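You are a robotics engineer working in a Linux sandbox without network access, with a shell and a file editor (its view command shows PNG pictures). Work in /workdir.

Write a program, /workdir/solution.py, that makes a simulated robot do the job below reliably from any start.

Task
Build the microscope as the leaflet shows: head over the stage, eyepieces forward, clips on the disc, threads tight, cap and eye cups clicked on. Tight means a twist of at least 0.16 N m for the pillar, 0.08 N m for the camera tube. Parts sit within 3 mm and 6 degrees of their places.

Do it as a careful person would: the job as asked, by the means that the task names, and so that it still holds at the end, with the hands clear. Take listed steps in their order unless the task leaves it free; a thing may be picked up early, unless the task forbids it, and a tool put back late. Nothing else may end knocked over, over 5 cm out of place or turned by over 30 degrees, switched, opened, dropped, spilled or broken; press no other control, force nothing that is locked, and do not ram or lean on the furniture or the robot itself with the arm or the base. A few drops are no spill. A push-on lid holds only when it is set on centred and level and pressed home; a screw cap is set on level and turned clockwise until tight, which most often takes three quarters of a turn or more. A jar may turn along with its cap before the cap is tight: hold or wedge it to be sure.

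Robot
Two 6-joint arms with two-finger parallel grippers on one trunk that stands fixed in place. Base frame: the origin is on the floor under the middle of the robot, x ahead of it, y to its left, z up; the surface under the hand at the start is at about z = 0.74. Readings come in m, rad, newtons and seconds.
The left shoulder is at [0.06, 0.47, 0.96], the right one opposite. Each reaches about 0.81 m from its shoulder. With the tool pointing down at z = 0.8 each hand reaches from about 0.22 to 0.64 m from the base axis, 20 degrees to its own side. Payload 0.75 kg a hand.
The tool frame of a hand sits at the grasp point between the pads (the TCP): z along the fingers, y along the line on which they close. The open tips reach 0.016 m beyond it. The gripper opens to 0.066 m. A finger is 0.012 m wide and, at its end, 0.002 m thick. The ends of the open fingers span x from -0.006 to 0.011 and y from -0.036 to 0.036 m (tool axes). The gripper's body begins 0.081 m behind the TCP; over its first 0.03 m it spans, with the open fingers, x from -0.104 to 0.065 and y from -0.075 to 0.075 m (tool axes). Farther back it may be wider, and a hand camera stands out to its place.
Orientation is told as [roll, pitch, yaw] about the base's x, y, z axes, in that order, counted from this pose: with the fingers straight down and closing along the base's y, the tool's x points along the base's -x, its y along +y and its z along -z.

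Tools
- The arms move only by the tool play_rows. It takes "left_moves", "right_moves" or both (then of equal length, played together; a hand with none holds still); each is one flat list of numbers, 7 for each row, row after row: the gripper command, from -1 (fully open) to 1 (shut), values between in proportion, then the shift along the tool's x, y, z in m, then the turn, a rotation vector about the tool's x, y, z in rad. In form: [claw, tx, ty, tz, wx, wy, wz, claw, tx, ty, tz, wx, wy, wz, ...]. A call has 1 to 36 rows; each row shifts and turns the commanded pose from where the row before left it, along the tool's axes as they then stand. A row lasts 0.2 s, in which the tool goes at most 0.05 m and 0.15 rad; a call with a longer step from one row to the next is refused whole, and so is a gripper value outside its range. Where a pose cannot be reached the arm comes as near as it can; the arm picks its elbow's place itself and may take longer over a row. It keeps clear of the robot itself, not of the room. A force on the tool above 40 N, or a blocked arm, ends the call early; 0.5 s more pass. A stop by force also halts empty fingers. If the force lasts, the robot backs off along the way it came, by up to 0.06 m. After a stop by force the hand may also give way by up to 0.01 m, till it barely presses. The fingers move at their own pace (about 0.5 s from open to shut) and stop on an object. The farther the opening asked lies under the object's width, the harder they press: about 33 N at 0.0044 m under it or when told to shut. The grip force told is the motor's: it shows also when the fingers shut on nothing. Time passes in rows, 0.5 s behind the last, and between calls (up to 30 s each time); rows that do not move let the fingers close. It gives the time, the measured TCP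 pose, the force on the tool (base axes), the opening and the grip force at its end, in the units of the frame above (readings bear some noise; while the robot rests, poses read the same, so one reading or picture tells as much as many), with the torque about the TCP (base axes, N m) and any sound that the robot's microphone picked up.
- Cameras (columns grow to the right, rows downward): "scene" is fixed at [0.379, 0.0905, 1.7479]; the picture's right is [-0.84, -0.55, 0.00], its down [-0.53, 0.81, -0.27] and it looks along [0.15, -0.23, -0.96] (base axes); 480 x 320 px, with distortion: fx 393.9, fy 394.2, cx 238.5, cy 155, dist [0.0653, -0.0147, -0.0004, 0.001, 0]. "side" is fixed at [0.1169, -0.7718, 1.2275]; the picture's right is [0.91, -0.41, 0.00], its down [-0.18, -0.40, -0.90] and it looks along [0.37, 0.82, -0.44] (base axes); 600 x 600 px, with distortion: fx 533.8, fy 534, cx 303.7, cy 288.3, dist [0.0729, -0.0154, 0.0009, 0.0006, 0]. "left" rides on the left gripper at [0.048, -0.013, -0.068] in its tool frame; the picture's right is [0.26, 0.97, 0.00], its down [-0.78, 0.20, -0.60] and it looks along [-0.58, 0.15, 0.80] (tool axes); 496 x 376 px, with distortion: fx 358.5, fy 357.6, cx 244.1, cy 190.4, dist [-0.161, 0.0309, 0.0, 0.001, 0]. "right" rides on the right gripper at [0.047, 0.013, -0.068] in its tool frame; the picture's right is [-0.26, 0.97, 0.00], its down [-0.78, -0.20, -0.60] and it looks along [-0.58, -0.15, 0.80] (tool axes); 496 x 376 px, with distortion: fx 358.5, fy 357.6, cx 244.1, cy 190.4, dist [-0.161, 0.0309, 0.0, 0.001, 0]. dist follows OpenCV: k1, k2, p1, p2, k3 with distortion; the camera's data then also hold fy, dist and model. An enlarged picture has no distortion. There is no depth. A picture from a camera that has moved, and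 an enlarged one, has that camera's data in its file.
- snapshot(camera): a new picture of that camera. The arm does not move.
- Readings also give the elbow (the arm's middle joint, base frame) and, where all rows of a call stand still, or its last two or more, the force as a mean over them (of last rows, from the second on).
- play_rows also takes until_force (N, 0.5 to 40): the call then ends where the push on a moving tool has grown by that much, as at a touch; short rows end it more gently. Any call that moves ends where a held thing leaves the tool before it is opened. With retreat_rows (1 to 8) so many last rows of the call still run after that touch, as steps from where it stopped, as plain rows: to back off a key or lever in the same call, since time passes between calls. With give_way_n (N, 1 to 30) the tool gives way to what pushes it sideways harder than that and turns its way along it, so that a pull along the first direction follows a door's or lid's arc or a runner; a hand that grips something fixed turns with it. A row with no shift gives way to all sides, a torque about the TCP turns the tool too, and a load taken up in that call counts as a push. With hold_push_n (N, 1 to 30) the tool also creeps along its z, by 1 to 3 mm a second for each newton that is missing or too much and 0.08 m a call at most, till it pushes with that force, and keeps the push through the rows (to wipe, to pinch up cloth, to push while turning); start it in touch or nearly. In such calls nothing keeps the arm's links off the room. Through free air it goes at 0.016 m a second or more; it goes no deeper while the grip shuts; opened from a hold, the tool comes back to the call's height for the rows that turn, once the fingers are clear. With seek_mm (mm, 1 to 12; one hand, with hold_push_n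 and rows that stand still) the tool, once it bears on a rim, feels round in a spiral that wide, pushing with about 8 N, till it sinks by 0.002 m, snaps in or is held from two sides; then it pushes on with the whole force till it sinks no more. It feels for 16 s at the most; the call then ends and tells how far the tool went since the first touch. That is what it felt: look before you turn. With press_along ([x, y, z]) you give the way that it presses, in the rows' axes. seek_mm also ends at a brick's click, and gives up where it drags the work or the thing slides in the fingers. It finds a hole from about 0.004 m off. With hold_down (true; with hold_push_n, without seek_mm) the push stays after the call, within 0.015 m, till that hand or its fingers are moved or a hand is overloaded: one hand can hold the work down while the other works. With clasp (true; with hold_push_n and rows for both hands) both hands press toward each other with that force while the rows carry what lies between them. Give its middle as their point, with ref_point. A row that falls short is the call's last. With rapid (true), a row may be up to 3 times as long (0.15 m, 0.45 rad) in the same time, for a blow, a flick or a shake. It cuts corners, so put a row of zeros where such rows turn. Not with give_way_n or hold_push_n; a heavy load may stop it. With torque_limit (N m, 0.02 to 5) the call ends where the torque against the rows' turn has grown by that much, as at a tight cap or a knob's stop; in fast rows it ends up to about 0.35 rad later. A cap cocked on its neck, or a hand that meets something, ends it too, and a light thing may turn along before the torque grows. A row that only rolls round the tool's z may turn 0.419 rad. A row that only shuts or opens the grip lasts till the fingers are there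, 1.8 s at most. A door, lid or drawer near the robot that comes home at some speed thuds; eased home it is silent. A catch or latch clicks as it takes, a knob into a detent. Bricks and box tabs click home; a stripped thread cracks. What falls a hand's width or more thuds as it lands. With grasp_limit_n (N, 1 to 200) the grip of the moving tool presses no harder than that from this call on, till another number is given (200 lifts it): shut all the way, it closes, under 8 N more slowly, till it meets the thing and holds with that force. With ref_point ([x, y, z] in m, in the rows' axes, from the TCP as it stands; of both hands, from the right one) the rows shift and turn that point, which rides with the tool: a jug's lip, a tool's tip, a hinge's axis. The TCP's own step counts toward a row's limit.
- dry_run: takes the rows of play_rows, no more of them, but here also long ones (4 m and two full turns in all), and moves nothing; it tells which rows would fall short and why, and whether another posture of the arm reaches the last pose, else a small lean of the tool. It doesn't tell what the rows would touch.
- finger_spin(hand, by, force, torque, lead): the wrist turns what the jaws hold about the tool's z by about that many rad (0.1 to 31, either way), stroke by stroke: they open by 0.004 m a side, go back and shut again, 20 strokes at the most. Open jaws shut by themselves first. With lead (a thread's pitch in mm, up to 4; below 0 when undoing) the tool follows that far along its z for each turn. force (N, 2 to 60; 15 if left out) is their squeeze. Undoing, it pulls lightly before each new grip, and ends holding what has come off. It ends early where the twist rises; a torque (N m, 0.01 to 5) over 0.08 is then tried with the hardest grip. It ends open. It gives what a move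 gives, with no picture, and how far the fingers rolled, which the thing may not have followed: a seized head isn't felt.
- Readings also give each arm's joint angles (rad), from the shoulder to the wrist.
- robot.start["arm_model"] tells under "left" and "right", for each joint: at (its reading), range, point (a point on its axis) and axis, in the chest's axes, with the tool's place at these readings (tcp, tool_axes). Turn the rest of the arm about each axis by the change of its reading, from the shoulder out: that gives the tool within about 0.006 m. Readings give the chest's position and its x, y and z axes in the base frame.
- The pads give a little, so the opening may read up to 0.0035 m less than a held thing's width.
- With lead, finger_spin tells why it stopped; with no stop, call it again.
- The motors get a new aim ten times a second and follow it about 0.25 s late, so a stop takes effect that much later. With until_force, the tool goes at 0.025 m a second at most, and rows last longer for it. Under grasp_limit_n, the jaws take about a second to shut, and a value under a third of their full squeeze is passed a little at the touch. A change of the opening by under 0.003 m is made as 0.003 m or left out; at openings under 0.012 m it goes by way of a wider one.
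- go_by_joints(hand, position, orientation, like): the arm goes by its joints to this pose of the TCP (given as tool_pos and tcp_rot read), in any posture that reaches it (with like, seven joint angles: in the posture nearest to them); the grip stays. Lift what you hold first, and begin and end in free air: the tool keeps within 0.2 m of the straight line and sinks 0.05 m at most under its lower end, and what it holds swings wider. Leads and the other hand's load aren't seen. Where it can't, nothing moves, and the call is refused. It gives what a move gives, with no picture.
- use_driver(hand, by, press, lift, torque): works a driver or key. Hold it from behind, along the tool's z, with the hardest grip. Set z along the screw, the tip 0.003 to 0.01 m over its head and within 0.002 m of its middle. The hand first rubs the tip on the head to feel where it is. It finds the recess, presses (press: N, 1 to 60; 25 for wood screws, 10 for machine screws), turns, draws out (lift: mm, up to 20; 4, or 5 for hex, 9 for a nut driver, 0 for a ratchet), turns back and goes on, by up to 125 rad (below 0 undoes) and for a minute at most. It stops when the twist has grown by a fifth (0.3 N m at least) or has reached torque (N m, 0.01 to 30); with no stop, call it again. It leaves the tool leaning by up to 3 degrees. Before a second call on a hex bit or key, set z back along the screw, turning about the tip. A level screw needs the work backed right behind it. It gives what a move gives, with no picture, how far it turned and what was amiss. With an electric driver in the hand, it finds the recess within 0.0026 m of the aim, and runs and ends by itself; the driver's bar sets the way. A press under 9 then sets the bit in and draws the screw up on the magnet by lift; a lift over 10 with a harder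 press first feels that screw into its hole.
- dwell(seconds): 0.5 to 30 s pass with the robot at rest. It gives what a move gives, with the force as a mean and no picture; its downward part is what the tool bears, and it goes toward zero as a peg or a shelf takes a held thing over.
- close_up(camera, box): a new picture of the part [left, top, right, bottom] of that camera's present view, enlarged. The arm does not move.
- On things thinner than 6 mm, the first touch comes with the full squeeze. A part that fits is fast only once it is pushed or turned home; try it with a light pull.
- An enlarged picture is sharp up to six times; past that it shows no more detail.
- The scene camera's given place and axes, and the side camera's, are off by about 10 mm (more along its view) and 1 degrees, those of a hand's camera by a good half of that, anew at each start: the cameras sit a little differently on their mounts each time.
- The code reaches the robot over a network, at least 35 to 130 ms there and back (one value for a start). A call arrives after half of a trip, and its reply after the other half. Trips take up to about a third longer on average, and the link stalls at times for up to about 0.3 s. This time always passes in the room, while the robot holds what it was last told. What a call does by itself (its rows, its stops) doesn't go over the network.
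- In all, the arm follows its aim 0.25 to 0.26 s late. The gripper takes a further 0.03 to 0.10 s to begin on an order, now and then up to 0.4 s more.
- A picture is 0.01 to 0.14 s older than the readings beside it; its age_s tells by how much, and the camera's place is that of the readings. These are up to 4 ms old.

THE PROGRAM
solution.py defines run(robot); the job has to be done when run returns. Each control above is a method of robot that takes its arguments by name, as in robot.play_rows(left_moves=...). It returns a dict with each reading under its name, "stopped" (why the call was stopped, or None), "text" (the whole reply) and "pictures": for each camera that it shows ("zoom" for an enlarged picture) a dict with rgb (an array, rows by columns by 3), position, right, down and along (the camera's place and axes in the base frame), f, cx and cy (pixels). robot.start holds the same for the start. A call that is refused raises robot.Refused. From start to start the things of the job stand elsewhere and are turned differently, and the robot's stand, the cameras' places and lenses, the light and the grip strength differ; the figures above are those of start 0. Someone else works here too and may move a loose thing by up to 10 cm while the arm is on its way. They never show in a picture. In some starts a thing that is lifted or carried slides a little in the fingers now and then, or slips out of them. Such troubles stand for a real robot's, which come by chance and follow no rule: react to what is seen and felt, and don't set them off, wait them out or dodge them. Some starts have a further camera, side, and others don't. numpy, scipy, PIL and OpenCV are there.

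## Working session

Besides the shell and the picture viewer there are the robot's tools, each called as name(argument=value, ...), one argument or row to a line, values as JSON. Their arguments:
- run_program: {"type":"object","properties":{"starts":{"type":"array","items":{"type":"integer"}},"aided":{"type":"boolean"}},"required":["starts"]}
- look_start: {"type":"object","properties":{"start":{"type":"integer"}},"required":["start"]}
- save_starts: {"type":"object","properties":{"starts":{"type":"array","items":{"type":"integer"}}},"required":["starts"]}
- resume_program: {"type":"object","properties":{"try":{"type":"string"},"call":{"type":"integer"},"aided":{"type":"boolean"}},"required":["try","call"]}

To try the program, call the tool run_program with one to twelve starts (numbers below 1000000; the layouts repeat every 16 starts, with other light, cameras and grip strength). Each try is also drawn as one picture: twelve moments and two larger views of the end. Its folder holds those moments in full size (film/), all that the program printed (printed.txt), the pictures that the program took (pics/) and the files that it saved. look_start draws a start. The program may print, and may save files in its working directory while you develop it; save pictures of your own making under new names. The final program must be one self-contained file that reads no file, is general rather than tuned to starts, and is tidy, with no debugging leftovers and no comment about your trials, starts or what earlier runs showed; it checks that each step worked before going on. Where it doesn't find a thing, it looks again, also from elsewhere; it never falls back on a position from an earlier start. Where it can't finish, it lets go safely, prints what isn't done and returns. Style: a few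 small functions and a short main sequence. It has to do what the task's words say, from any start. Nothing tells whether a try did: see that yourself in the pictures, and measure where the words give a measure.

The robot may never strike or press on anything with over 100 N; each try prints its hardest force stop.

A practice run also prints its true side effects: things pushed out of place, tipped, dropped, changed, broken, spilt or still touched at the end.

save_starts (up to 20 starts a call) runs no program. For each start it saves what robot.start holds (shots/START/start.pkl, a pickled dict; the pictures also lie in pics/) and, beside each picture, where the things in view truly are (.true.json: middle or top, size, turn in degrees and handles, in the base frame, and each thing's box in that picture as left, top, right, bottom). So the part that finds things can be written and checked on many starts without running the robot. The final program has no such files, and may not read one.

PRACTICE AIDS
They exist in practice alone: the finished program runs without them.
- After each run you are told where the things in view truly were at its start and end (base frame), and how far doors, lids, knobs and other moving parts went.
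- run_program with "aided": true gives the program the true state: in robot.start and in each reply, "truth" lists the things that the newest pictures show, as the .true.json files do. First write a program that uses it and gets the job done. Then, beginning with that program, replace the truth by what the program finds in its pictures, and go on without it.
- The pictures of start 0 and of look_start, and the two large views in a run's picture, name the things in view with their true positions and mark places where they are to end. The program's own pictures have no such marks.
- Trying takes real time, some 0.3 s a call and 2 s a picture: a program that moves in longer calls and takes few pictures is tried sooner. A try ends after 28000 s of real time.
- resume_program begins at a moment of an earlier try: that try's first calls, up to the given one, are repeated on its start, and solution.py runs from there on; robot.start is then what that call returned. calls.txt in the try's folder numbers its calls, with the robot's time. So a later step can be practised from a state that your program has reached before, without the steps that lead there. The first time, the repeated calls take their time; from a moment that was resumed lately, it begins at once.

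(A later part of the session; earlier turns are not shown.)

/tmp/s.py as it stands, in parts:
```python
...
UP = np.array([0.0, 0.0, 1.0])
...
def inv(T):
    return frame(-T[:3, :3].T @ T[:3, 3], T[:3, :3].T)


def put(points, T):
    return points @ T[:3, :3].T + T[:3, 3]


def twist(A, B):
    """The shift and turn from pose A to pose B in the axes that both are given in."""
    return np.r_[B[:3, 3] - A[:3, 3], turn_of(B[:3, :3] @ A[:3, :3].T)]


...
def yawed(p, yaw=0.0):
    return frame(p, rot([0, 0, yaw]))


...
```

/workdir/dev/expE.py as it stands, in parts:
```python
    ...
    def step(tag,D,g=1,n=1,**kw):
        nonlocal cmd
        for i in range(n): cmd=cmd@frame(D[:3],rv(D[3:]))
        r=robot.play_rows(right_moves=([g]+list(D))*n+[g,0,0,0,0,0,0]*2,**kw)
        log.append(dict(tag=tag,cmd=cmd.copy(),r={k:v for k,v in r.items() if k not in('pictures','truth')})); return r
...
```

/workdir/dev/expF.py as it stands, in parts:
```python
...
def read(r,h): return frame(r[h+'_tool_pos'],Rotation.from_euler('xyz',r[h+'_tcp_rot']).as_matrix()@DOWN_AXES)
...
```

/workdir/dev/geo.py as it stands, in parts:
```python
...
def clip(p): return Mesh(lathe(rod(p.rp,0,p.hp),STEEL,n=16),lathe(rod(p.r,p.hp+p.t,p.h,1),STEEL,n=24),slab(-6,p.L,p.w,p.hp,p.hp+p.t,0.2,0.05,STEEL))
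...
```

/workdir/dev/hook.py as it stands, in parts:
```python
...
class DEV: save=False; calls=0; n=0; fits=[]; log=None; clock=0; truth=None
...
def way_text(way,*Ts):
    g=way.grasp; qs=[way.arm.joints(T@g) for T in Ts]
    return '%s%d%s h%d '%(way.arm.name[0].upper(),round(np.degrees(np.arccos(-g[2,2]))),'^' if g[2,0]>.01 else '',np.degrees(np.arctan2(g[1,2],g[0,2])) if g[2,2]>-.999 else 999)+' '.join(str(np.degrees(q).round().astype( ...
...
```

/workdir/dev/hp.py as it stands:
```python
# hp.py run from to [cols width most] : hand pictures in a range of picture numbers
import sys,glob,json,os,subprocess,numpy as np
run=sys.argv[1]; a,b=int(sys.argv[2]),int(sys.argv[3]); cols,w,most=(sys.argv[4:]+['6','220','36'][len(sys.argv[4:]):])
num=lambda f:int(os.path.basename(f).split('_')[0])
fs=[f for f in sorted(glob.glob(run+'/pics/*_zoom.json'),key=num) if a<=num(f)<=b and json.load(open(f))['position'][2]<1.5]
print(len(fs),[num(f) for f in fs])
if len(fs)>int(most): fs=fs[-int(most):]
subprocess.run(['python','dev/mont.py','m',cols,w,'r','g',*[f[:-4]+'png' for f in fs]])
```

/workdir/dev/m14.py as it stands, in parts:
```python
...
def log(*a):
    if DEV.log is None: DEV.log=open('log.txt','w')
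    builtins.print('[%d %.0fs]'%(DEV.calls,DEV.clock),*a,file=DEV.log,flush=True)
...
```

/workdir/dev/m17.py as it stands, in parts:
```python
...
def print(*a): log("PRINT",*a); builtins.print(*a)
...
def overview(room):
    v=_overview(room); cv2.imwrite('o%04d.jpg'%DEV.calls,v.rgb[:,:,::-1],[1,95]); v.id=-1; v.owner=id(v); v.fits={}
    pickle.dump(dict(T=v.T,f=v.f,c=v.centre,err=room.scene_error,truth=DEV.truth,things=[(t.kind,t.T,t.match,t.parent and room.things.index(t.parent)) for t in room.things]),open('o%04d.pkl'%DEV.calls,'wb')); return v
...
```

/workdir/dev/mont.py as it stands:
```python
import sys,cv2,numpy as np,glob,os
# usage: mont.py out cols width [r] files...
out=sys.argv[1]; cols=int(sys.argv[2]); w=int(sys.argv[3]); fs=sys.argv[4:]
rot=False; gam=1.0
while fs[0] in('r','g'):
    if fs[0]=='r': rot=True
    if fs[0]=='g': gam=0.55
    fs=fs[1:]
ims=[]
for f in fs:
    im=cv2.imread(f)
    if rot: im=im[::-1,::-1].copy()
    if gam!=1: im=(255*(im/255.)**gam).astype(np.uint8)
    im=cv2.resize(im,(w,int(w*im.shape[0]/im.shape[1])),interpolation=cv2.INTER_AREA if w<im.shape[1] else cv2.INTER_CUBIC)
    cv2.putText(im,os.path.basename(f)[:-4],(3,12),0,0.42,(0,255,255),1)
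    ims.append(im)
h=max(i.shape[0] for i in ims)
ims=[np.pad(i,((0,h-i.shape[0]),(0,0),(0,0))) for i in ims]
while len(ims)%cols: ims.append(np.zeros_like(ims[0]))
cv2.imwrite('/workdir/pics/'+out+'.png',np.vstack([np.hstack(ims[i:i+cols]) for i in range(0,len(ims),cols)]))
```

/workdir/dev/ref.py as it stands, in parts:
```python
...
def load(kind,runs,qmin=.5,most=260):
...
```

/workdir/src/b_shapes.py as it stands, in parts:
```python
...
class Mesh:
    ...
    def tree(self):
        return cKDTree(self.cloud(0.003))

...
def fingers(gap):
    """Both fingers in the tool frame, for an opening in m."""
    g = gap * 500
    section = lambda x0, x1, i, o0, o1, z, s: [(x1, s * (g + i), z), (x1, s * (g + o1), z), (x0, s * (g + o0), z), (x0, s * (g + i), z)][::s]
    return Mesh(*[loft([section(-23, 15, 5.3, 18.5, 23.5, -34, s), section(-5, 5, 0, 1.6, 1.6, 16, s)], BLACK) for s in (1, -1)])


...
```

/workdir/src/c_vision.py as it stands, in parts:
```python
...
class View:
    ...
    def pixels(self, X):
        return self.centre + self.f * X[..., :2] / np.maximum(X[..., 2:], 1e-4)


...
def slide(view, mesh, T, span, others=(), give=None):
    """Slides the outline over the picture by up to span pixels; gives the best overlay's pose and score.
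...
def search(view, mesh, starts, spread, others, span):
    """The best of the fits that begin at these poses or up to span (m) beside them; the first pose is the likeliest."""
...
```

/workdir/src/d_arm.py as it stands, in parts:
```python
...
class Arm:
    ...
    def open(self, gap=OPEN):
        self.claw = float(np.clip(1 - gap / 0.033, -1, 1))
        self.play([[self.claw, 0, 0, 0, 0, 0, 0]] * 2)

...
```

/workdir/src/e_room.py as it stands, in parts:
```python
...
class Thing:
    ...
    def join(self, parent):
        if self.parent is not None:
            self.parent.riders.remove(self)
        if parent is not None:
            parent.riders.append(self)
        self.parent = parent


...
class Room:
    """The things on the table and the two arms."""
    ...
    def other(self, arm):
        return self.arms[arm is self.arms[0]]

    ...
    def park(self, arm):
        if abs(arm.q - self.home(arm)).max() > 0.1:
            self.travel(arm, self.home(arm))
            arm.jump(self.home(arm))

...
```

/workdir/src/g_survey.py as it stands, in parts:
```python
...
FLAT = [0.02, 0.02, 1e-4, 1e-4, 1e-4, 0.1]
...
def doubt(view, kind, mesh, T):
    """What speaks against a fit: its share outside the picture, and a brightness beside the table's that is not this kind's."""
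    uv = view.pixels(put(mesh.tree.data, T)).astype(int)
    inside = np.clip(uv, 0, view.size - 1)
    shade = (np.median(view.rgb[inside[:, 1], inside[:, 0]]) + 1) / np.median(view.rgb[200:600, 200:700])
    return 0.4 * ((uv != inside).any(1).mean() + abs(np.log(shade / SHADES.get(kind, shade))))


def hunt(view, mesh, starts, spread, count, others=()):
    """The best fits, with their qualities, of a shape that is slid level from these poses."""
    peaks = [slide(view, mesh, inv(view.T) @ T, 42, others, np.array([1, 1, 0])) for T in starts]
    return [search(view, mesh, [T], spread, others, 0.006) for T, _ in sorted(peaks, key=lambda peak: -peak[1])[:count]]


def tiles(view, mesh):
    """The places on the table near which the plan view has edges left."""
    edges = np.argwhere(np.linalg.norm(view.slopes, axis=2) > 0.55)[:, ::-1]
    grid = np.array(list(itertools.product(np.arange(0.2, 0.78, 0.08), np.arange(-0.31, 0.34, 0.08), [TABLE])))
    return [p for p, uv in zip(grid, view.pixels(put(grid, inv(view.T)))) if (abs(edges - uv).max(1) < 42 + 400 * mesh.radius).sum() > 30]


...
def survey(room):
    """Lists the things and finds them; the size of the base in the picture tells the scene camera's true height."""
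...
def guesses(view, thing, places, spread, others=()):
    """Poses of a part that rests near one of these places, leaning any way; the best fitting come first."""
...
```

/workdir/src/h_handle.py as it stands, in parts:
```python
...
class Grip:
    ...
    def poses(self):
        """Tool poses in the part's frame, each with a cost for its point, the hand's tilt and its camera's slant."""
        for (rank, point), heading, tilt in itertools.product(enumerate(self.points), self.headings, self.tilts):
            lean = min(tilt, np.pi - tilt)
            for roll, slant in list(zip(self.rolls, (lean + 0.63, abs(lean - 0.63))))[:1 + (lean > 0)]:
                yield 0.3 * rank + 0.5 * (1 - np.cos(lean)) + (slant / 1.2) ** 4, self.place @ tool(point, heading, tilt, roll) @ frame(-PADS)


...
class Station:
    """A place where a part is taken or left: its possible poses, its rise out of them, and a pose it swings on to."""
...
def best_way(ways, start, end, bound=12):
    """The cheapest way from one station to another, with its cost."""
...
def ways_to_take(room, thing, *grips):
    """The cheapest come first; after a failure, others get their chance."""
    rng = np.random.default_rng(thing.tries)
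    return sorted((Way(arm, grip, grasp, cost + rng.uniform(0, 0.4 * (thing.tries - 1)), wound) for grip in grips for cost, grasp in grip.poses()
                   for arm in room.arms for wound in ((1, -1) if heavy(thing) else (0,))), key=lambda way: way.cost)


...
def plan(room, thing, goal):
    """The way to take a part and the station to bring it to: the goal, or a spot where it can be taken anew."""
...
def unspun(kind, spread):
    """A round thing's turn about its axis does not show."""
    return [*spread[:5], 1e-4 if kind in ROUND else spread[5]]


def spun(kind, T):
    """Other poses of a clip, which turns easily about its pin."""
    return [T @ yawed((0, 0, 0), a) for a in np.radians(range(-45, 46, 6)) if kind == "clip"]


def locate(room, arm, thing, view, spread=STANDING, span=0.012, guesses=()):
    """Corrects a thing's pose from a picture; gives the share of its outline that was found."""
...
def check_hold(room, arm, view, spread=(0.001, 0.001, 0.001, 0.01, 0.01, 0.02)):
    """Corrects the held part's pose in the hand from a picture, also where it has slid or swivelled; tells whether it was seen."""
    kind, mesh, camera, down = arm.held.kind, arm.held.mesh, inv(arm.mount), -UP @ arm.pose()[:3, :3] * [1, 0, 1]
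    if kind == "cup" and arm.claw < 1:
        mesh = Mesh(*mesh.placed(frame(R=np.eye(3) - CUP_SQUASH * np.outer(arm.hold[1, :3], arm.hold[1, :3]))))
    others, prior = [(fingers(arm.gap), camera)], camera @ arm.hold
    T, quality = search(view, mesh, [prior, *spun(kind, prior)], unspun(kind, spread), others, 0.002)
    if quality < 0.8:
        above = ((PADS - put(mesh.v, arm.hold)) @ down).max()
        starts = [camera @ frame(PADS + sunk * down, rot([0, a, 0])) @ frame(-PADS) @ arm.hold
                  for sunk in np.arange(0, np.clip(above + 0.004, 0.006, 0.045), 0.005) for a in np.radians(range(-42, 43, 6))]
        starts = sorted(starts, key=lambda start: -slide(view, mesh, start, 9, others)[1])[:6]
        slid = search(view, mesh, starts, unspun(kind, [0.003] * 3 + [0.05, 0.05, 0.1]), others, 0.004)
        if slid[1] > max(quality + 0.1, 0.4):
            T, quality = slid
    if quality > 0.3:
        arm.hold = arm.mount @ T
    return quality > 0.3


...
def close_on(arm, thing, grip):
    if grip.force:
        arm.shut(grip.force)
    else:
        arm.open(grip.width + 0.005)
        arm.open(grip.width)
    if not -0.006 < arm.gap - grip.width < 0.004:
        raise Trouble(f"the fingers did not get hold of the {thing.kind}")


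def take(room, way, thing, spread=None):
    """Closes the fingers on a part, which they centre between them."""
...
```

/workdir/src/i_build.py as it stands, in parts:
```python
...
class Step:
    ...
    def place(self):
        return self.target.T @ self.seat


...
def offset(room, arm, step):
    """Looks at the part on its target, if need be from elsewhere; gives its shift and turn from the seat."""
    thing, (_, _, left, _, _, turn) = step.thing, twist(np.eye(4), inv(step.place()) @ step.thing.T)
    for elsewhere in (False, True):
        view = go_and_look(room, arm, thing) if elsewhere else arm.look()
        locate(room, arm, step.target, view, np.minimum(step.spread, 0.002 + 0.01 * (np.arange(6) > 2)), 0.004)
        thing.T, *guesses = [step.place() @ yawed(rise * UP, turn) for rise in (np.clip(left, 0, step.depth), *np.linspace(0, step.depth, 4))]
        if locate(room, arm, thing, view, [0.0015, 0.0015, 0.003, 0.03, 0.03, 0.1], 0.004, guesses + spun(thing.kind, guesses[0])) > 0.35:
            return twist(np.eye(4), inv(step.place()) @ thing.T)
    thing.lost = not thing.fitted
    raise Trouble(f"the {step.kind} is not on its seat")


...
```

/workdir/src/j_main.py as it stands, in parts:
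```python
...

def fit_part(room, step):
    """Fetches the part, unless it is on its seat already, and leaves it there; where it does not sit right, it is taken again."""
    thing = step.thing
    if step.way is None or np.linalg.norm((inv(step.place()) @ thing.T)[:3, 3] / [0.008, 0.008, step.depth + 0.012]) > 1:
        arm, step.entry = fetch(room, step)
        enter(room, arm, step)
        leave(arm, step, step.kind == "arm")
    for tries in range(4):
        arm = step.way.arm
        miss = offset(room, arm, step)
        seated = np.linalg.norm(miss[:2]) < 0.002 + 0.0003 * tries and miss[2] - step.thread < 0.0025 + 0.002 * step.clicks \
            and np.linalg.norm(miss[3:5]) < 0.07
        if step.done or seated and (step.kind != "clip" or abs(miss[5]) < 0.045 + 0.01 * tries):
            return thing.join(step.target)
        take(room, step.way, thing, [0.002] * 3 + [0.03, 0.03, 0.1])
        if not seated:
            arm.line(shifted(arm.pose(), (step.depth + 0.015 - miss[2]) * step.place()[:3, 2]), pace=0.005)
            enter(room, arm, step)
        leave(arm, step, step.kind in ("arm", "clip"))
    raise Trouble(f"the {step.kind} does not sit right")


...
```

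```bash
cd /workdir; cat > dev/rs.py <<'E'
# replay the survey of a pure run from its saved pictures: python dev/rs.py runs/059_start66 ...
import sys,glob,json,os,time,builtins
for f in sorted(glob.glob('/workdir/src/*.py')): exec(open(f).read())
num=lambda f:int(os.path.basename(f).split('_')[0])
def pic(f):
    d=json.load(open(f)); d['rgb']=cv2.imread(f[:-4]+'png')[:,:,::-1].copy(); return d
class Replay:
    def __init__(s,run):
        s.start={'pictures':{'scene':pic(run+'/pics/000_scene.json')}}
        fs=[f for f in sorted(glob.glob(run+'/pics/*_zoom.json'),key=num)]
        s.fs=[f for f in fs if json.load(open(f))['position'][2]>1.5]; s.k=0; s.seen={}
    def close_up(s,camera,box):
        if tuple(box) not in s.seen: s.seen[tuple(box)]=pic(s.fs[s.k]); s.k+=1
        return {'pictures':{'zoom':s.seen[tuple(box)]}}
def room_of(run):
    room=Room.__new__(Room); room.robot,room.things=Replay(run),[]
    room.right_edge,room.left_edge,room.scene_error,room.settled=-0.26,0.18,0.0,None; return room
if __name__=='__main__':
    for run in sys.argv[1:]:
        room=room_of(run); t=time.time()
        try: survey(room)
        except Trouble as e: print(e)
        print(run[-7:],'%.0fs'%(time.time()-t),' '.join('%s(%d %d)%d'%(t.kind[:3],*1000*t.T[:2,3],100*t.match) for t in room.things if t.kind in('cap','cup','collar','tube','disc')),flush=True)
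        v=overview(room); cv2.imwrite('/workdir/pics/plan.png',v.rgb[:,:,::-1])
E
python dev/rs.py runs/059_start66; python - <<'E'
import cv2
a=cv2.imread('/workdir/pics/plan.png'); print(a.shape); cv2.imwrite('/workdir/pics/m.png',cv2.resize(a[380:640,280:660],None,fx=3,fy=3,interpolation=cv2.INTER_CUBIC))
E
```

```text
start66 43s dis(246 203)91 cap(370 -122)94 cup(250 -132)77 cup(312 -71)81 col(263 74)70 tub(320 -7)85
(660, 800, 3)
```

```bash
cd /workdir; python dev/hp.py runs/059_start66 0 2000 5 300 20; tail -60 runs/059_start66/calls.txt | awk '{printf "%s %s %s | ",$1,$2,$4}'
```

```text
86 [26, 28, 31, 34, 36, 39, 43, 46, 50, 68, 70, 73, 75, 78, 80, 83, 85, 88, 108, 110, 123, 126, 131, 140, 153, 155, 168, 172, 177, 196, 211, 213, 225, 228, 234, 254, 267, 272, 274, 286, 289, 293, 302, 322, 327, 329, 344, 351, 357, 363, 370, 376, 383, 389, 395, 402, 408, 414, 420, 427, 433, 439, 446, 452, 458, 464, 471, 477, 483, 490, 496, 502, 517, 519, 545, 547, 574, 576, 600, 602, 627, 629, 635, 637, 663, 665]
574 919.2 close_up | 575 919.3 close_up | 576 919.4 close_up | 577 919.5 close_up | 578 919.7 close_up | 579 928.6 play_rows | 580 931.5 play_rows | 581 931.6 close_up | 582 937.6 play_rows | 583 937.7 close_up | 584 958.9 play_rows | 585 959.7 go_by_joints | 586 960.8 play_rows | 587 968.4 play_rows | 588 968.5 close_up | 589 970.4 play_rows | 590 970.5 close_up | 591 972.0 play_rows | 592 972.8 play_rows | 593 973.7 play_rows | 594 974.5 play_rows | 595 975.3 play_rows | 596 976.1 play_rows | 597 977.0 play_rows | 598 977.8 play_rows | 599 978.6 play_rows | 600 979.4 play_rows | 601 982.5 play_rows | 602 984.1 play_rows | 603 986.4 play_rows | 604 993.8 play_rows | 605 994.6 go_by_joints | 606 995.8 play_rows | 607 995.9 close_up | 608 996.1 close_up | 609 996.2 close_up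 | 610 996.3 close_up | 611 996.4 close_up | 612 996.5 close_up | 613 1007.6 play_rows | 614 1015.1 play_rows | 615 1015.2 close_up | 616 1017.1 play_rows | 617 1017.2 close_up | 618 1018.5 play_rows | 619 1019.4 play_rows | 620 1020.2 play_rows | 621 1021.0 play_rows | 622 1021.8 play_rows | 623 1022.7 play_rows | 624 1023.5 play_rows | 625 1024.3 play_rows | 626 1025.1 play_rows | 627 1026.0 play_rows | 628 1029.0 play_rows | 629 1030.6 play_rows | 630 1032.9 play_rows | 631 1039.9 play_rows | 632 1040.8 go_by_joints | 633 1042.0 play_rows | 
```

View /workdir/pics/m.png

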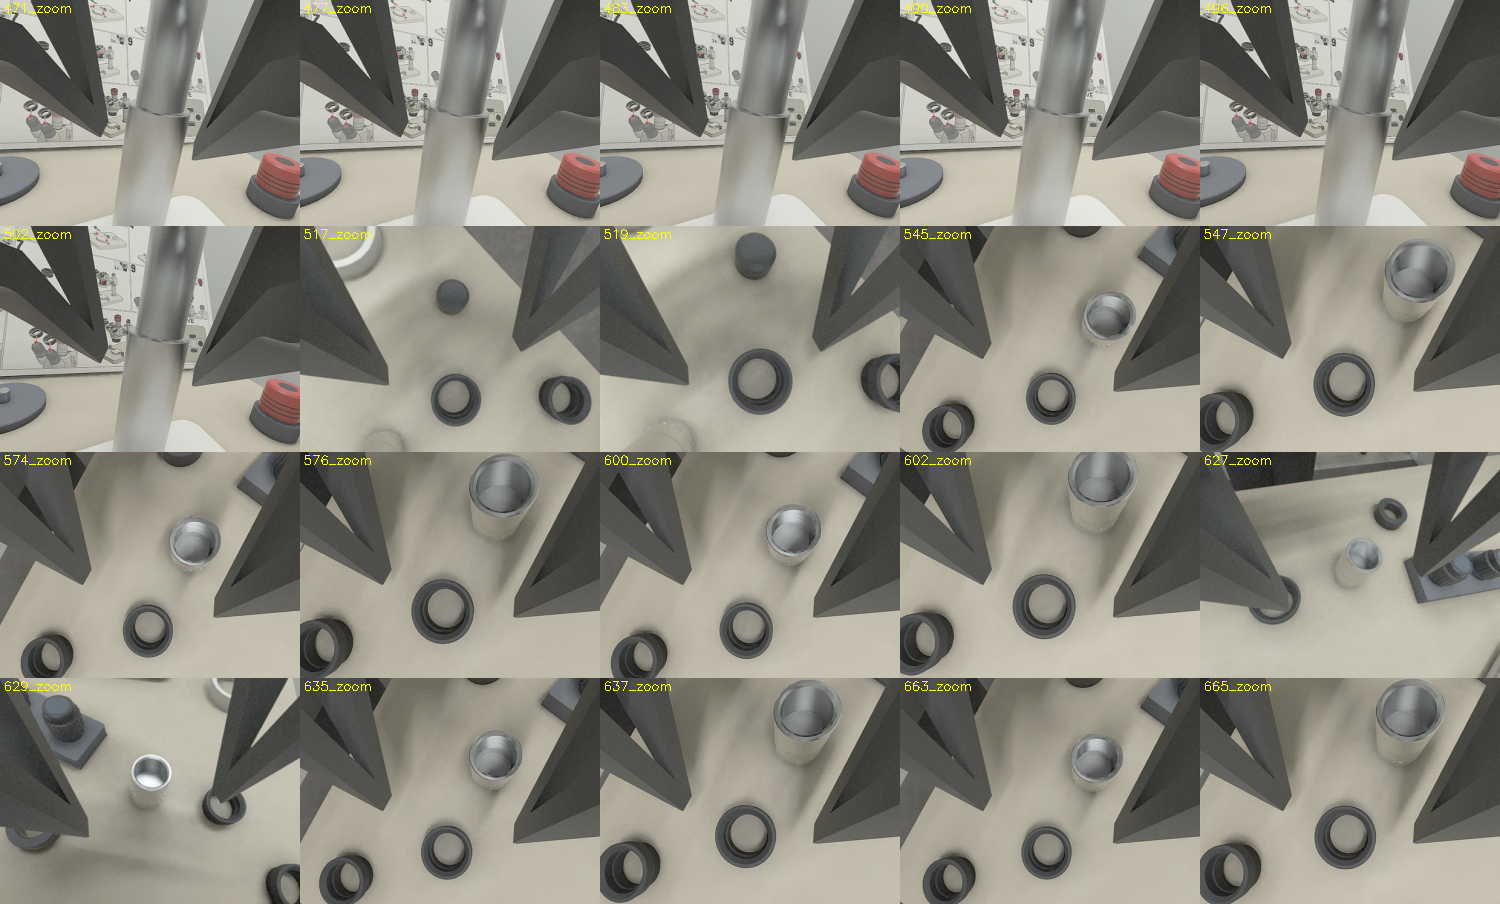

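```bash
cd /workdir; python - <<'E'
s=open('dev/rs.py').read()
s=s.replace("""        if tuple(box) not in s.seen: s.seen[tuple(box)]=pic(s.fs[s.k]); s.k+=1
        return {'pictures':{'zoom':s.seen[tuple(box)]}}""","""        s.k+=1; return {'pictures':{'zoom':pic(s.fs[s.k-1])}}""")
open('dev/rs.py','w').write(s)
E
cat > /tmp/a.py <<'E'
__name__='x'; exec(open('/workdir/dev/rs.py').read())
_doubt=doubt
_find=find
def find(view,thing,least):
    if thing.kind in('cup','collar','cap'):
        mesh=thing.mesh; fits=hunt(view,mesh,[yawed(p,0) for p in tiles(view,mesh)],unspun(thing.kind,FLAT),12)
        for T,q in sorted(fits,key=lambda f:-f[1])[:7]:
            uv=view.pixels(put(mesh.tree.data,T)).astype(int); ins=np.clip(uv,0,view.size-1)
            print('  ',thing.kind,((view.T@T)[:2,3]*1000).round(),'q%.2f doubt %.2f'%(q,doubt(view,thing.kind,mesh,T)),'shade %.2f'%((np.median(view.rgb[ins[:,1],ins[:,0]])+1)/np.median(view.rgb[200:600,200:700])))
    return _find(view,thing,least)
room=room_of(sys.argv[1]); survey(room)
print(' '.join('%s(%d %d)%d'%(t.kind[:3],*1000*t.T[:2,3],100*t.match) for t in room.things if t.kind in('cap','cup','collar','tube','disc')))
v=overview(room); cv2.imwrite('/workdir/pics/m.png',cv2.resize(v.rgb[380:640,280:660,::-1],None,fx=3,fy=3,interpolation=cv2.INTER_CUBIC))
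E
python /tmp/a.py runs/059_start66
```

```text
   cap [ 371. -123.] q0.95 doubt 0.04 shade 0.48
   cap [263.  74.] q0.86 doubt 0.05 shade 0.49
   cap [322.  -7.] q0.81 doubt 0.42 shade 1.24
   cap [322.  -7.] q0.81 doubt 0.42 shade 1.24
   cap [629. 341.] q0.49 doubt 0.07 shade 0.51
   cap [546. 355.] q0.48 doubt 0.08 shade 0.52
   cap [693. 361.] q0.37 doubt 0.41 shade 1.19
   cup [312. -71.] q0.82 doubt 0.09 shade 0.30
   cup [312. -71.] q0.81 doubt 0.09 shade 0.30
   cup [ 251. -133.] q0.78 doubt 0.03 shade 0.26
   cup [ 251. -133.] q0.78 doubt 0.03 shade 0.26
   cup [258.  75.] q0.56 doubt 0.28 shade 0.49
   cup [320.  -7.] q0.42 doubt 0.51 shade 0.86
   cup [320.  -7.] q0.42 doubt 0.51 shade 0.86
   cup [312. -71.] q0.82 doubt 0.09 shade 0.30
   cup [312. -71.] q0.81 doubt 0.09 shade 0.30
   cup [258.  75.] q0.56 doubt 0.28 shade 0.49
   cup [320.  -7.] q0.42 doubt 0.51 shade 0.86
   cup [320.  -7.] q0.42 doubt 0.51 shade 0.86
   cup [519. 334.] q0.42 doubt 0.33 shade 0.55
   cup [630. 341.] q0.36 doubt 0.48 shade 0.79
   collar [312. -70.] q0.74 doubt 0.05 shade 0.51
   collar [263.  74.] q0.71 doubt 0.02 shade 0.47
   collar [319.  -6.] q0.43 doubt 0.28 shade 0.90
   collar [319.  -6.] q0.42 doubt 0.28 shade 0.90
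   collar [627. 344.] q0.37 doubt 0.18 shade 0.70
   collar [519. 336.] q0.35 doubt 0.08 shade 0.54
   collar [693. 353.] q0.34 doubt 0.38 shade 1.18
dis(246 203)91 cap(370 -122)94 cup(250 -132)77 cup(312 -71)81 col(312 -70)74 tub(320 -7)85
```

```bash
cd /workdir; python dev/hp.py runs/059_start67 150 215 6 300 6; cp pics/m.png pics/a.png; python dev/hp.py runs/055_start60 200 275 6 300 6; python - <<'E'
import cv2,numpy as np
a,b=cv2.imread('/workdir/pics/a.png'),cv2.imread('/workdir/pics/m.png'); w=max(a.shape[1],b.shape[1])
cv2.imwrite('/workdir/pics/m.png',np.concatenate([np.pad(x,((0,0),(0,w-x.shape[1]),(0,0))) for x in(a,b)]))
E
sed -n 1,45p src/a_kin.py | grep -n "def tool" ; grep -n -A8 "^def tool" src/*.py
```

```text
9 [151, 164, 168, 174, 194, 198, 208, 212, 215]
8 [200, 215, 217, 229, 232, 238, 248, 269]
src/a_kin.py:66:def tool(p, heading, tilt, roll=0.0):
src/a_kin.py-67-    """A tool pose with the fingers tilted from straight down toward the heading."""
src/a_kin.py-68-    return frame(p, rot([0, 0, heading]) @ rot([0, -tilt, 0]) @ DOWN_AXES @ rot([0, 0, roll]))
src/a_kin.py-69-
src/a_kin.py-70-
src/a_kin.py-71-def forward(shoulder, q):
src/a_kin.py-72-    """Tool pose, joint axes and joint places for heading, lift, elbow and the three wrist angles."""
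src/a_kin.py-73-    R, p, axes, places = np.eye(3), shoulder, [], []
src/a_kin.py-74-    for k, length, c, s in zip((2, 1, 1, 2, 1, 2), (0, UPPER, FORE, 0, 0, HAND), np.cos(q).tolist(), np.sin(q).tolist()):
```

View /workdir/pics/m.png

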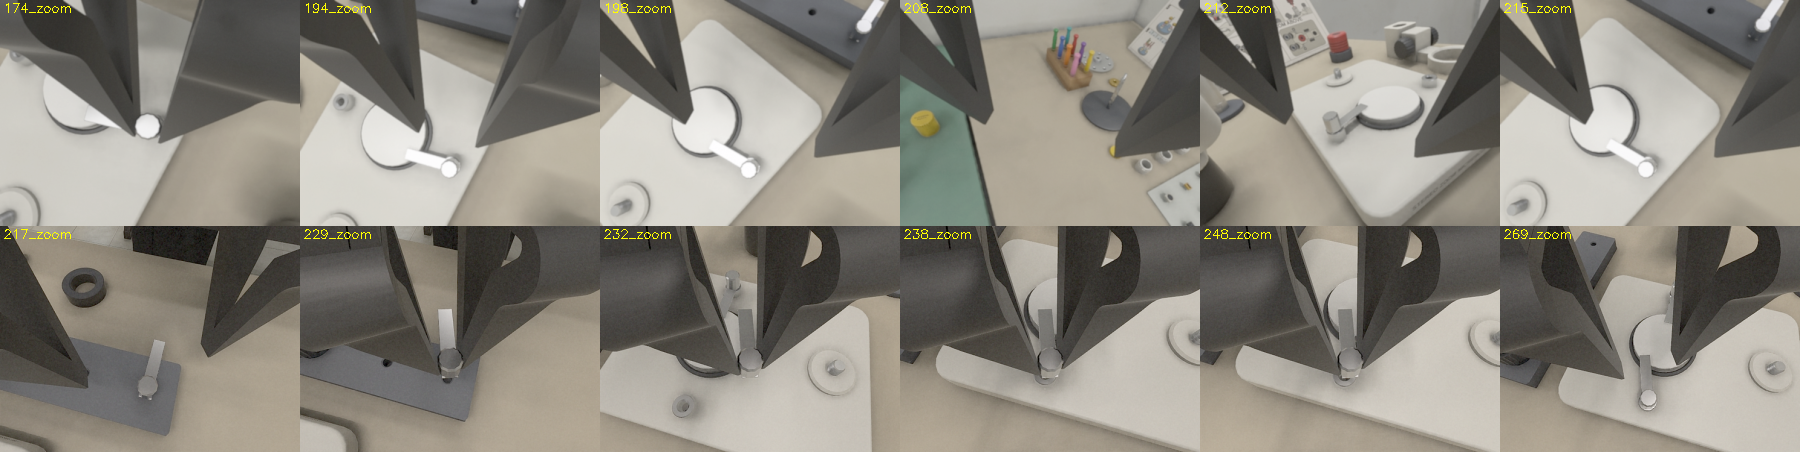

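```bash
cd /workdir; cat dev/ed.py; cat dev/mk.sh; sed -n '/^def main/,$p' dev/m14.py; python - <<'E'
exec(open('/workdir/dev/ed.py').read())
def rep(f,a,b):
    s=open('/workdir/src/'+f).read(); assert s.count(a)==1,(f,a,s.count(a)); open('/workdir/src/'+f,'w').write(s.replace(a,b))
rep('g_survey.py','''    """The best fits, with their qualities, of a shape that is slid level from these poses."""
    peaks = [slide(view, mesh, inv(view.T) @ T, 42, others, np.array([1, 1, 0])) for T in starts]
    return [search(view, mesh, [T], spread, others, 0.006) for T, _ in sorted(peaks, key=lambda peak: -peak[1])[:count]]
''','''    """The best fits, with their qualities, of a shape that is slid level from these poses; none ends where the picture is blanked."""
    peaks = [slide(view, mesh, inv(view.T) @ T, 42, others, np.array([1, 1, 0])) for T in starts]
    fits = [search(view, mesh, [T], spread, others, 0.006) for T, _ in sorted(peaks, key=lambda peak: -peak[1])[:count]]
    return [(T, quality) for T, quality in fits if slide(view, mesh, T, 1, others)[1] > 0.02]
''')
rep('h_handle.py','''    others, prior = [(fingers(arm.gap), camera)], camera @ arm.hold
    T, quality = search(view, mesh, [prior, *spun(kind, prior)], unspun(kind, spread), others, 0.002)
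''','''    others = [(fingers(arm.gap), camera)]
    T, quality = search(view, mesh, [camera @ arm.hold], unspun(kind, spread), others, 0.002)
''')
rep('h_handle.py','''def spun(kind, T):
    """Other poses of a clip, which turns easily about its pin."""
    return [T @ yawed((0, 0, 0), a) for a in np.radians(range(-45, 46, 6)) if kind == "clip"]


''','')
rep('h_handle.py','''    if not -0.006 < arm.gap - grip.width < 0.004:
        raise''','''    if not -0.006 < arm.gap - grip.width < 0.004:
        thing.lost = not thing.fitted
        raise''')
rep('i_build.py','''    """Looks at the part on its target, if need be from elsewhere; gives its shift and turn from the seat."""
    thing, (_, _, left, _, _, turn) = step.thing, twist(np.eye(4), inv(step.place()) @ step.thing.T)
    for elsewhere in (False, True):
''','''    """Looks at the part on its target, from elsewhere if the fingers may hide it; gives its shift and turn from the seat."""
    thing, (_, _, left, _, _, turn) = step.thing, twist(np.eye(4), inv(step.place()) @ step.thing.T)
    spun = [step.place() @ yawed((0, 0, 0), a) for a in np.radians(range(-60, 61, 6)) if thing.kind == "clip"]
    for elsewhere in (thing.kind == "clip", True):
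''')
rep('i_build.py','guesses + spun(thing.kind, guesses[0]))','guesses + spun)')
rep('j_main.py','''def fit_part(room, step):''','''def way_to_turn(room, step):
    """The way to take a part that stands askew on its seat, so that the hand can also turn it straight."""
    here, seat = (Station(room, step.thing, [T], (step.depth + 0.028) * UP, [step.target], taking=True) for T in (step.thing.T, step.place()))
    way = best_way(ways_to_take(room, step.thing, step.way.grip), here, seat)[1] or step.way
    room.park(room.other(way.arm))
    return way


def fit_part(room, step):''')
rep('j_main.py','''        arm = step.way.arm
        miss = offset(room, arm, step)
''','''        miss = offset(room, step.way.arm, step)
''')
rep('j_main.py','''        take(room, step.way, thing, [0.002] * 3 + [0.03, 0.03, 0.1])
        if not seated:
''','''        way = way_to_turn(room, step) if step.kind == "clip" else step.way
        arm = way.arm
        take(room, way, thing, [0.002] * 3 + [0.03, 0.03, 0.1])
        if not seated:
''')
E
grep -n "spun(" src/*.py dev/*.py | grep -v unspun
```

```text
def sub(p,a,b):
    s=open(p).read(); assert s.count(a)==1,(p,a,s.count(a)); open(p,'w').write(s.replace(a,b))
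def between(p,a,b,new):
    s=open(p).read(); i=s.index(a); j=s.index(b,i) if b else len(s); open(p,'w').write(s[:i]+new+s[j:])
#!/bin/bash
# mk.sh main.py [checkpoint.pkl]
cd /workdir; cat src/*.py dev/hook.py dev/util.py > solution.py
if [ -n "$2" ]; then python - "$2" >> solution.py <<'P'
import sys,base64,zlib,pickle
b=open(sys.argv[1],'rb').read(); print('BLOB=%r'%base64.b64encode(zlib.compress(b))); print('call',pickle.loads(b)['calls'],file=sys.stderr)
P
else echo 'BLOB=None' >> solution.py; fi
cat dev/$1 >> solution.py; python -m py_compile solution.py
def main(robot):
    global CAMS
    CAMS=[c for c in CAMS if BLOB or c in robot.start['pictures']]; DEV.step=None
    if not BLOB: _run(robot)
    else:
        room=restore(robot,BLOB); robot.start=dict(robot.start,pictures=robot.snapshot(camera='scene')['pictures'])
        try:
          for step in leaflet(room):
            if sum(t.kind==step.kind for t in step.target.riders)<1+step.name.startswith('right') and not(step.kind=='cup' and step.target.riders):
                persist(room,step.name,carry_out,step)
        except Trouble as e: print(e)
        wind_up(room)
    print('FINAL',verdict(DEV.room,WANT))
```

```bash
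cd /workdir; python dev/rs.py runs/059_start66 runs/059_start70 2>&1 | tail -3; cat dev/m14.py > dev/m18.py; cat >> dev/m18.py <<'E'
_leaflet=leaflet
def leaflet(room): return itertools.islice(_leaflet(room),3)
_fetch=fetch
def fetch(room,step):
    arm,entry=_fetch(room,step)
    if step.name=='right stage clip':
        a=np.radians(20 if int(DEV.clock)%2 else -20); log('INJECT',np.degrees(a)); entry=entry@yawed((0,0,0),a)
    return arm,entry
_wtt=way_to_turn
def way_to_turn(room,step):
    w=_wtt(room,step); log('TURN WAY',way_text(w),w is step.way); return w
E
bash dev/mk.sh m18.py
```

```text
start66 44s dis(246 203)91 cap(370 -122)94 cup(250 -132)77 cup(312 -71)81 col(263 74)70 tub(320 -7)85
start70 46s dis(330 129)85 cap(231 12)94 cup(249 -150)77 cup(253 -213)76 col(242 -44)69 tub(409 -200)71
```

run_program(
  starts=[75,67,66],
  aided=true,
)

```text
start 75: the program ran to its end; ended at 469 s after 282 calls; force stops 0; side effects: none; picture: runs/060_start75/film.png
truly, at the start (base frame, m): microscope base middle [0.544, -0.055, 0.759], turned -71.0 degrees; stage disc middle [0.305, 0.078, 0.744], turned -121.0 degrees; stage clip middle [0.351, -0.002, 0.759], turned 174.0 degrees; stage clip middle [0.347, -0.047, 0.759], turned 174.0 degrees; stop collar middle [0.271, -0.054, 0.747], turned -69.0 degrees; focus arm middle [0.518, -0.235, 0.766], turned -85.0 degrees; microscope head middle [0.564, 0.115, 0.8], turned -90.0 degrees; eyepiece middle [0.356, -0.107, 0.765], turned -96.0 degrees; eyepiece middle [0.35, -0.166, 0.765], turned -96.0 degrees; microscope camera middle [0.704, -0.245, 0.767], turned -110.0 degrees; pillar middle [0.703, 0.114, 0.837], turned -88.0 degrees; pillar cap middle [0.258, -0.132, 0.748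], turned -79.0 degrees; eye cup middle [0.243, -0.197, 0.748], turned -84.0 degrees; eye cup middle [0.309, -0.241, 0.748], turned -78.0 degrees; camera tube middle [0.394, -0.238, 0.762], turned -97.0 degrees; eyepiece rest middle [0.358, -0.087, 0.748], turned -96.0 degrees
truly, at the end (base frame, m): microscope base middle [0.544, -0.055, 0.759], turned -71.0 degrees; stage disc middle [0.517, -0.064, 0.766], turned 31.0 degrees; stage clip middle [0.53, -0.102, 0.774], turned 109.0 degrees; stage clip middle [0.505, -0.026, 0.774], turned -71.0 degrees; stop collar middle [0.271, -0.054, 0.747], turned -69.0 degrees; focus arm middle [0.518, -0.235, 0.766], turned -85.0 degrees; microscope head middle [0.564, 0.115, 0.8], turned -90.0 degrees; eyepiece middle [0.356, -0.106, 0.765], turned -96.0 degrees; eyepiece middle [0.35, -0.165, 0.765], turned -96.0 degrees; microscope camera middle [0.704, -0.245, 0.767], turned -110.0 degrees; pillar middle [0.703, 0.114, 0.837], turned -88.0 degrees; pillar cap middle [0.258, -0.132, 0.748], turned -79.0 degrees; eye cup middle [0.243, -0.197, 0.748], turned -84.0 degrees; eye cup middle [0.309, -0.241, 0.748], turned -78.0 degrees; camera tube middle [0.394, -0.238, 0.762], turned -97.0 degrees; pot lid middle [0.475, 0.75, 0.744], turned -90.0 degrees
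stage disc: the disc is not where it was
The microscope is built.
FINAL  dis(0 0 0) cli(-1 1 0 y0) cli(1 0 0 y0) col(-330 90 -112) arm(-101 -175 -126 y-14) hea(113 151 -98 y-19) eye(-121 -17 -187) eye(-146 -11 -187) cam(102 -232 -213) pil(133 108 -19) cap(-367 20 -198) cup(-247 -6 -223) cup(-199 -69 -223) tub(-189 -124 -189)

start 67: the program ran to its end; ended at 445 s after 291 calls; force stops 0; side effects: none; picture: runs/060_start67/film.png
truly, at the start (base frame, m): microscope base middle [0.508, -0.062, 0.759], turned -101.0 degrees; stage disc middle [0.287, 0.139, 0.744], turned -108.0 degrees; stage clip middle [0.328, 0.02, 0.759], turned 177.0 degrees; stage clip middle [0.326, -0.026, 0.759], turned 177.0 degrees; stop collar middle [0.26, -0.063, 0.747], turned -106.0 degrees; focus arm middle [0.534, -0.22, 0.766], turned -100.0 degrees; microscope head middle [0.537, 0.109, 0.8], turned -91.0 degrees; eyepiece middle [0.338, -0.085, 0.765], turned -93.0 degrees; eyepiece middle [0.335, -0.145, 0.765], turned -93.0 degrees; microscope camera middle [0.7, -0.177, 0.767], turned -55.0 degrees; pillar middle [0.717, 0.062, 0.837], turned -106.0 degrees; pillar cap middle [0.234, -0.138, 0.748], turned -85.0 degrees; eye cup middle [0.237, -0.234, 0.748], turned -80.0 degrees; eye cup middle [0.295, -0.246, 0.748], turned -91.0 degrees; camera tube middle [0.408, -0.259, 0.762], turned -84.0 degrees; eyepiece rest middle [0.34, -0.065, 0.748], turned -93.0 degrees
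truly, at the end (base frame, m): microscope base middle [0.508, -0.062, 0.759], turned -101.0 degrees; stage disc middle [0.481, -0.056, 0.766], turned 151.0 degrees; stage clip middle [0.473, -0.096, 0.774], turned 79.0 degrees; stage clip middle [0.489, -0.018, 0.774], turned -98.0 degrees; stop collar middle [0.26, -0.063, 0.747], turned -106.0 degrees; focus arm middle [0.534, -0.22, 0.766], turned -100.0 degrees; microscope head middle [0.537, 0.109, 0.8], turned -91.0 degrees; eyepiece middle [0.339, -0.084, 0.765], turned -93.0 degrees; eyepiece middle [0.336, -0.144, 0.765], turned -93.0 degrees; microscope camera middle [0.7, -0.177, 0.767], turned -55.0 degrees; pillar middle [0.717, 0.062, 0.837], turned -106.0 degrees; pillar cap middle [0.234, -0.138, 0.748], turned -85.0 degrees; eye cup middle [0.237, -0.234, 0.748], turned -80.0 degrees; eye cup middle [0.295, -0.246, 0.748], turned -91.0 degrees; camera tube middle [0.408, -0.259, 0.762], turned -84.0 degrees; pot lid middle [0.475, 0.75, 0.744], turned -90.0 degrees
The microscope is built.
FINAL  dis(0 1 0) cli(0 0 0 y0) cli(0 -1 0 y-3) col(-315 -48 -112) arm(40 -149 -126 y1) hea(35 175 -98 y10) eye(-89 -24 -187) eye(-80 -83 -187) cam(223 -76 -213) pil(109 162 -19) cap(-326 -127 -198) cup(-149 -191 -223) cup(-90 -191 -223) tub(-48 -212 -189)

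start 66: the program ran to its end; ended at 587 s after 363 calls; force stops 0; side effects: none; picture: runs/060_start66/film.png
truly, at the start (base frame, m): microscope base middle [0.555, 0.049, 0.759], turned -87.0 degrees; stage disc middle [0.246, 0.183, 0.744], turned -77.0 degrees; stage clip middle [0.38, 0.217, 0.759], turned 164.0 degrees; stage clip middle [0.368, 0.173, 0.759], turned 164.0 degrees; stop collar middle [0.264, 0.054, 0.747], turned -88.0 degrees; focus arm middle [0.51, -0.115, 0.766], turned -99.0 degrees; microscope head middle [0.603, 0.208, 0.8], turned -77.0 degrees; eyepiece middle [0.367, 0.113, 0.765], turned -106.0 degrees; eyepiece middle [0.351, 0.055, 0.765], turned -106.0 degrees; microscope camera middle [0.659, -0.112, 0.767], turned -71.0 degrees; pillar middle [0.74, 0.156, 0.837], turned -89.0 degrees; pillar cap middle [0.372, -0.144, 0.748], turned -69.0 degrees; eye cup middle [0.251, -0.154, 0.748], turned -62.0 degrees; eye cup middle [0.313, -0.091, 0.748], turned -84.0 degrees; camera tube middle [0.321, -0.028, 0.762], turned -119.0 degrees; eyepiece rest middle [0.373, 0.132, 0.748], turned -106.0 degrees
truly, at the end (base frame, m): microscope base middle [0.555, 0.049, 0.759], turned -87.0 degrees; stage disc middle [0.527, 0.047, 0.766], turned 107.0 degrees; stage clip middle [0.529, 0.007, 0.774], turned 94.0 degrees; stage clip middle [0.526, 0.087, 0.774], turned -86.0 degrees; stop collar middle [0.264, 0.054, 0.747], turned -88.0 degrees; focus arm middle [0.51, -0.115, 0.766], turned -99.0 degrees; microscope head middle [0.603, 0.208, 0.8], turned -77.0 degrees; eyepiece middle [0.368, 0.112, 0.765], turned -107.0 degrees; eyepiece middle [0.351, 0.054, 0.765], turned -107.0 degrees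; microscope camera middle [0.659, -0.112, 0.767], turned -71.0 degrees; pillar middle [0.74, 0.156, 0.837], turned -89.0 degrees; pillar cap middle [0.372, -0.144, 0.748], turned -69.0 degrees; eye cup middle [0.251, -0.154, 0.748], turned -62.0 degrees; eye cup middle [0.313, -0.091, 0.748], turned -84.0 degrees; camera tube middle [0.321, -0.028, 0.762], turned -119.0 degrees; main camera middle [0.508, 0.726, 0.754], turned -90.0 degrees
right stage clip: a place is out of the left arm's reach
The microscope is built.
FINAL  dis(0 -1 0) cli(0 0 0 y1) cli(1 -1 0 y-1) col(-362 20 -112) arm(-71 -173 -126 y-12) hea(95 158 -98 y10) eye(-110 43 -187) eye(-130 -14 -187) cam(108 -166 -213) pil(118 97 -19) cap(-265 -183 -198) cup(-230 -157 -223) cup(-165 -97 -223) tub(-225 -65 -189)
```

```bash
cd /workdir; for s in 75 67 66; do echo == $s; grep -E "STEP|INJECT|OFFSET|TURN|PRINT|plan |TRUE " runs/060_start$s/log.txt | grep -v "fit " | cut -c1-170 | tail -22; done
```

```text
== 75
[14 6s] ==== STEP calibration of the right arm
[47 106s] ==== STEP calibration of the left arm
[80 173s] ==== STEP stage disc
[86 173s] plan disc direct R30^ h0 [57 67 53 35 50 94] [ 35  61  60  32  40 112] cost 1.1 cpu 0.9
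[91 187s] PRINT stage disc: the disc is not where it was
[105 207s] LOOKED disc  [270.4 169.6 744.4] axis [0. 0. 1.] cpu 5 TRUE [265. 160. 744.] tilt 0
[105 207s] plan disc direct L40^ h0 [-46  60  73 -19  83 -22] [-52  72  41  15  28 159] cost 1.8 cpu 0.7
[144 274s] OFFSET disc [ 0.  -0.1 -0.9 -0.1 -0.2  0.1]
[146 274s] TRUE  dis(0 0 0) twists []
[146 274s] ==== STEP left stage clip
[155 290s] plan clip direct R20^ h135 [ 63  64  53 -19  72 -61] [ 44  66  45   9  50 154] cost 1.4 cpu 0.9
[201 356s] OFFSET clip [ 0.4  0.2  0.4 -0.2 -0.   0.3]
[203 356s] TRUE  cli(-124 51 -15 y65) cli(1 0 0 y0) twists []
[203 356s] ==== STEP right stage clip
[212 366s] plan clip direct R20^ h-45 [49 63 54 23 60 87] [ 33  58  61  15  44 138] cost 1.0 cpu 0.9
[229 390s] INJECT -20.0
[254 425s] OFFSET clip [ -0.1  -0.7  -0.1   0.5   0.  -19.2]
[254 425s] TURN WAY R30^ h-14  False
[275 459s] OFFSET clip [-0.2  0.3  0.3  0.  -0.4  0.7]
[277 459s] TRUE  cli(-1 1 0 y0) cli(1 0 0 y0) twists []
[277 459s] PRINT The microscope is built.
[282 469s] PRINT FINAL  dis(0 0 0) cli(-1 1 0 y0) cli(1 0 0 y0) col(-330 90 -112) arm(-101 -175 -126 y-14) hea(113 151 -98 y-19) eye(-121 -17 -187) eye(-146 -11 -187) cam
== 67
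[14 5s] ==== STEP calibration of the right arm
[47 98s] ==== STEP calibration of the left arm
[79 158s] ==== STEP stage disc
[85 158s] plan disc direct R30^ h0 [ 65  69  49  22  38 147] [ 53  64  54 -33  55 -90] cost 1.0 cpu 1.2
[120 208s] OFFSET disc [ 0.7  0.2 -0.9 -0.1 -0.3 -0.2]
[122 208s] TRUE  dis(0 1 0) twists []
[122 208s] ==== STEP left stage clip
[131 220s] plan clip direct L30^ h90 [ -55   54   75  -33   30 -110] [-56  66  48  32  45 123] cost 1.2 cpu 0.9
[180 287s] OFFSET clip [ 0.8  0.1  1.  -0.   0.1  6.2]
[182 299s] TURN WAY R40^ h180  False
[203 332s] OFFSET clip [ 0.4 -0.3  0.3 -0.2 -0.   2.7]
[205 332s] TRUE  cli(-148 -8 -15 y82) cli(0 -1 0 y-3) twists []
[205 332s] ==== STEP right stage clip
[215 344s] plan clip direct R20^ h-90 [ 55  56  68  17  41 144] [  47   55   67  -21   51 -102] cost 0.9 cpu 1.3
[232 367s] INJECT -20.0
[263 407s] OFFSET clip [  0.6   0.1  -0.3   0.1  -0.1 -19.7]
[263 407s] TURN WAY R10 h-14  False
[284 435s] OFFSET clip [ 0.2 -0.1 -0.1 -0.   0.1 -0.5]
[286 435s] TRUE  cli(0 0 0 y0) cli(0 -1 0 y-3) twists []
[286 435s] PRINT The microscope is built.
[291 445s] PRINT FINAL  dis(0 1 0) cli(0 0 0 y0) cli(0 -1 0 y-3) col(-315 -48 -112) arm(40 -149 -126 y1) hea(35 175 -98 y10) eye(-89 -24 -187) eye(-80 -83 -187) cam(223 -
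== 66
[86 176s] plan disc direct L30^ h0 [-44  47  94 -23  63 -30] [-50  69  44  30  53 111] cost 1.3 cpu 0.8
[129 232s] OFFSET disc [ 0.2 -0.4 -0.9 -0.3 -0.5  0.4]
[131 232s] TRUE  dis(0 -1 0) twists []
[131 232s] ==== STEP left stage clip
[140 243s] plan clip direct L30^ h90 [-29  44  96 -46  43 -68] [-46  59  63  33  44 108] cost 1.0 cpu 0.7
[185 306s] OFFSET clip [ 0.3  0.2  0.2 -0.3  0.   0.4]
[187 306s] TRUE  cli(-121 115 -15 y70) cli(1 -1 0 y-1) twists []
[187 306s] ==== STEP right stage clip
[196 316s] plan clip direct L40^ h-120 [-55  50  90  47  59  48] [-50  66  52  32  29 132] cost 1.5 cpu 0.6
[214 342s] INJECT -20.0
[216 349s] PRINT right stage clip: a place is out of the left arm's reach
[248 407s] LOOKED clip  [320.4 255.2 746.9] axis [0.21 0.02 0.98] cpu 10 TRUE [318. 235. 748.] tilt 13
[248 407s] plan clip direct L30 h-150 [-25  49  96 -35  68 139] [-43  70  38 -11  43  19] cost 1.3 cpu 0.6
[268 442s] INJECT 20.0
[311 491s] OFFSET clip [ 0.1  0.3  0.4 -0.2 -0.1 19.4]
[314 505s] TURN WAY R40^ h-75  False
[335 545s] OFFSET clip [ 0.2 -0.  -0.3  0.  -0.4 -4.8]
[335 545s] TURN WAY R40^ h-30  False
[355 575s] OFFSET clip [ 0.1  0.1 -0.4  0.2 -0.1  1.5]
[357 575s] TRUE  cli(0 0 0 y1) cli(1 -1 0 y-1) twists []
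[357 575s] PRINT The microscope is built.
[363 587s] PRINT FINAL  dis(0 -1 0) cli(0 0 0 y1) cli(1 -1 0 y-1) col(-362 20 -112) arm(-71 -173 -126 y-12) hea(95 158 -98 y10) eye(-110 43 -187) eye(-130 -14 -187) cam(1
```

```bash
cd /workdir; cat runs/059_start68/printed.txt | head; grep -vE "play_rows$|close_up$|go_by_joints$" runs/059_start72/calls.txt | head; grep -vE "play_rows$|close_up$|go_by_joints$" runs/059_start69/calls.txt | head; python dev/hp.py runs/059_start68 1230 1460 6 250 24
```

```text
right eyepiece: the eyepiece is not where it was
right eyepiece: the eyepiece is not where it was
The microscope is built.
32 [1236, 1238, 1243, 1268, 1271, 1283, 1287, 1296, 1298, 1300, 1303, 1307, 1315, 1317, 1320, 1323, 1325, 1337, 1339, 1345, 1355, 1382, 1384, 1396, 1398, 1413, 1415, 1423, 1449, 1451, 1454, 1456]
```

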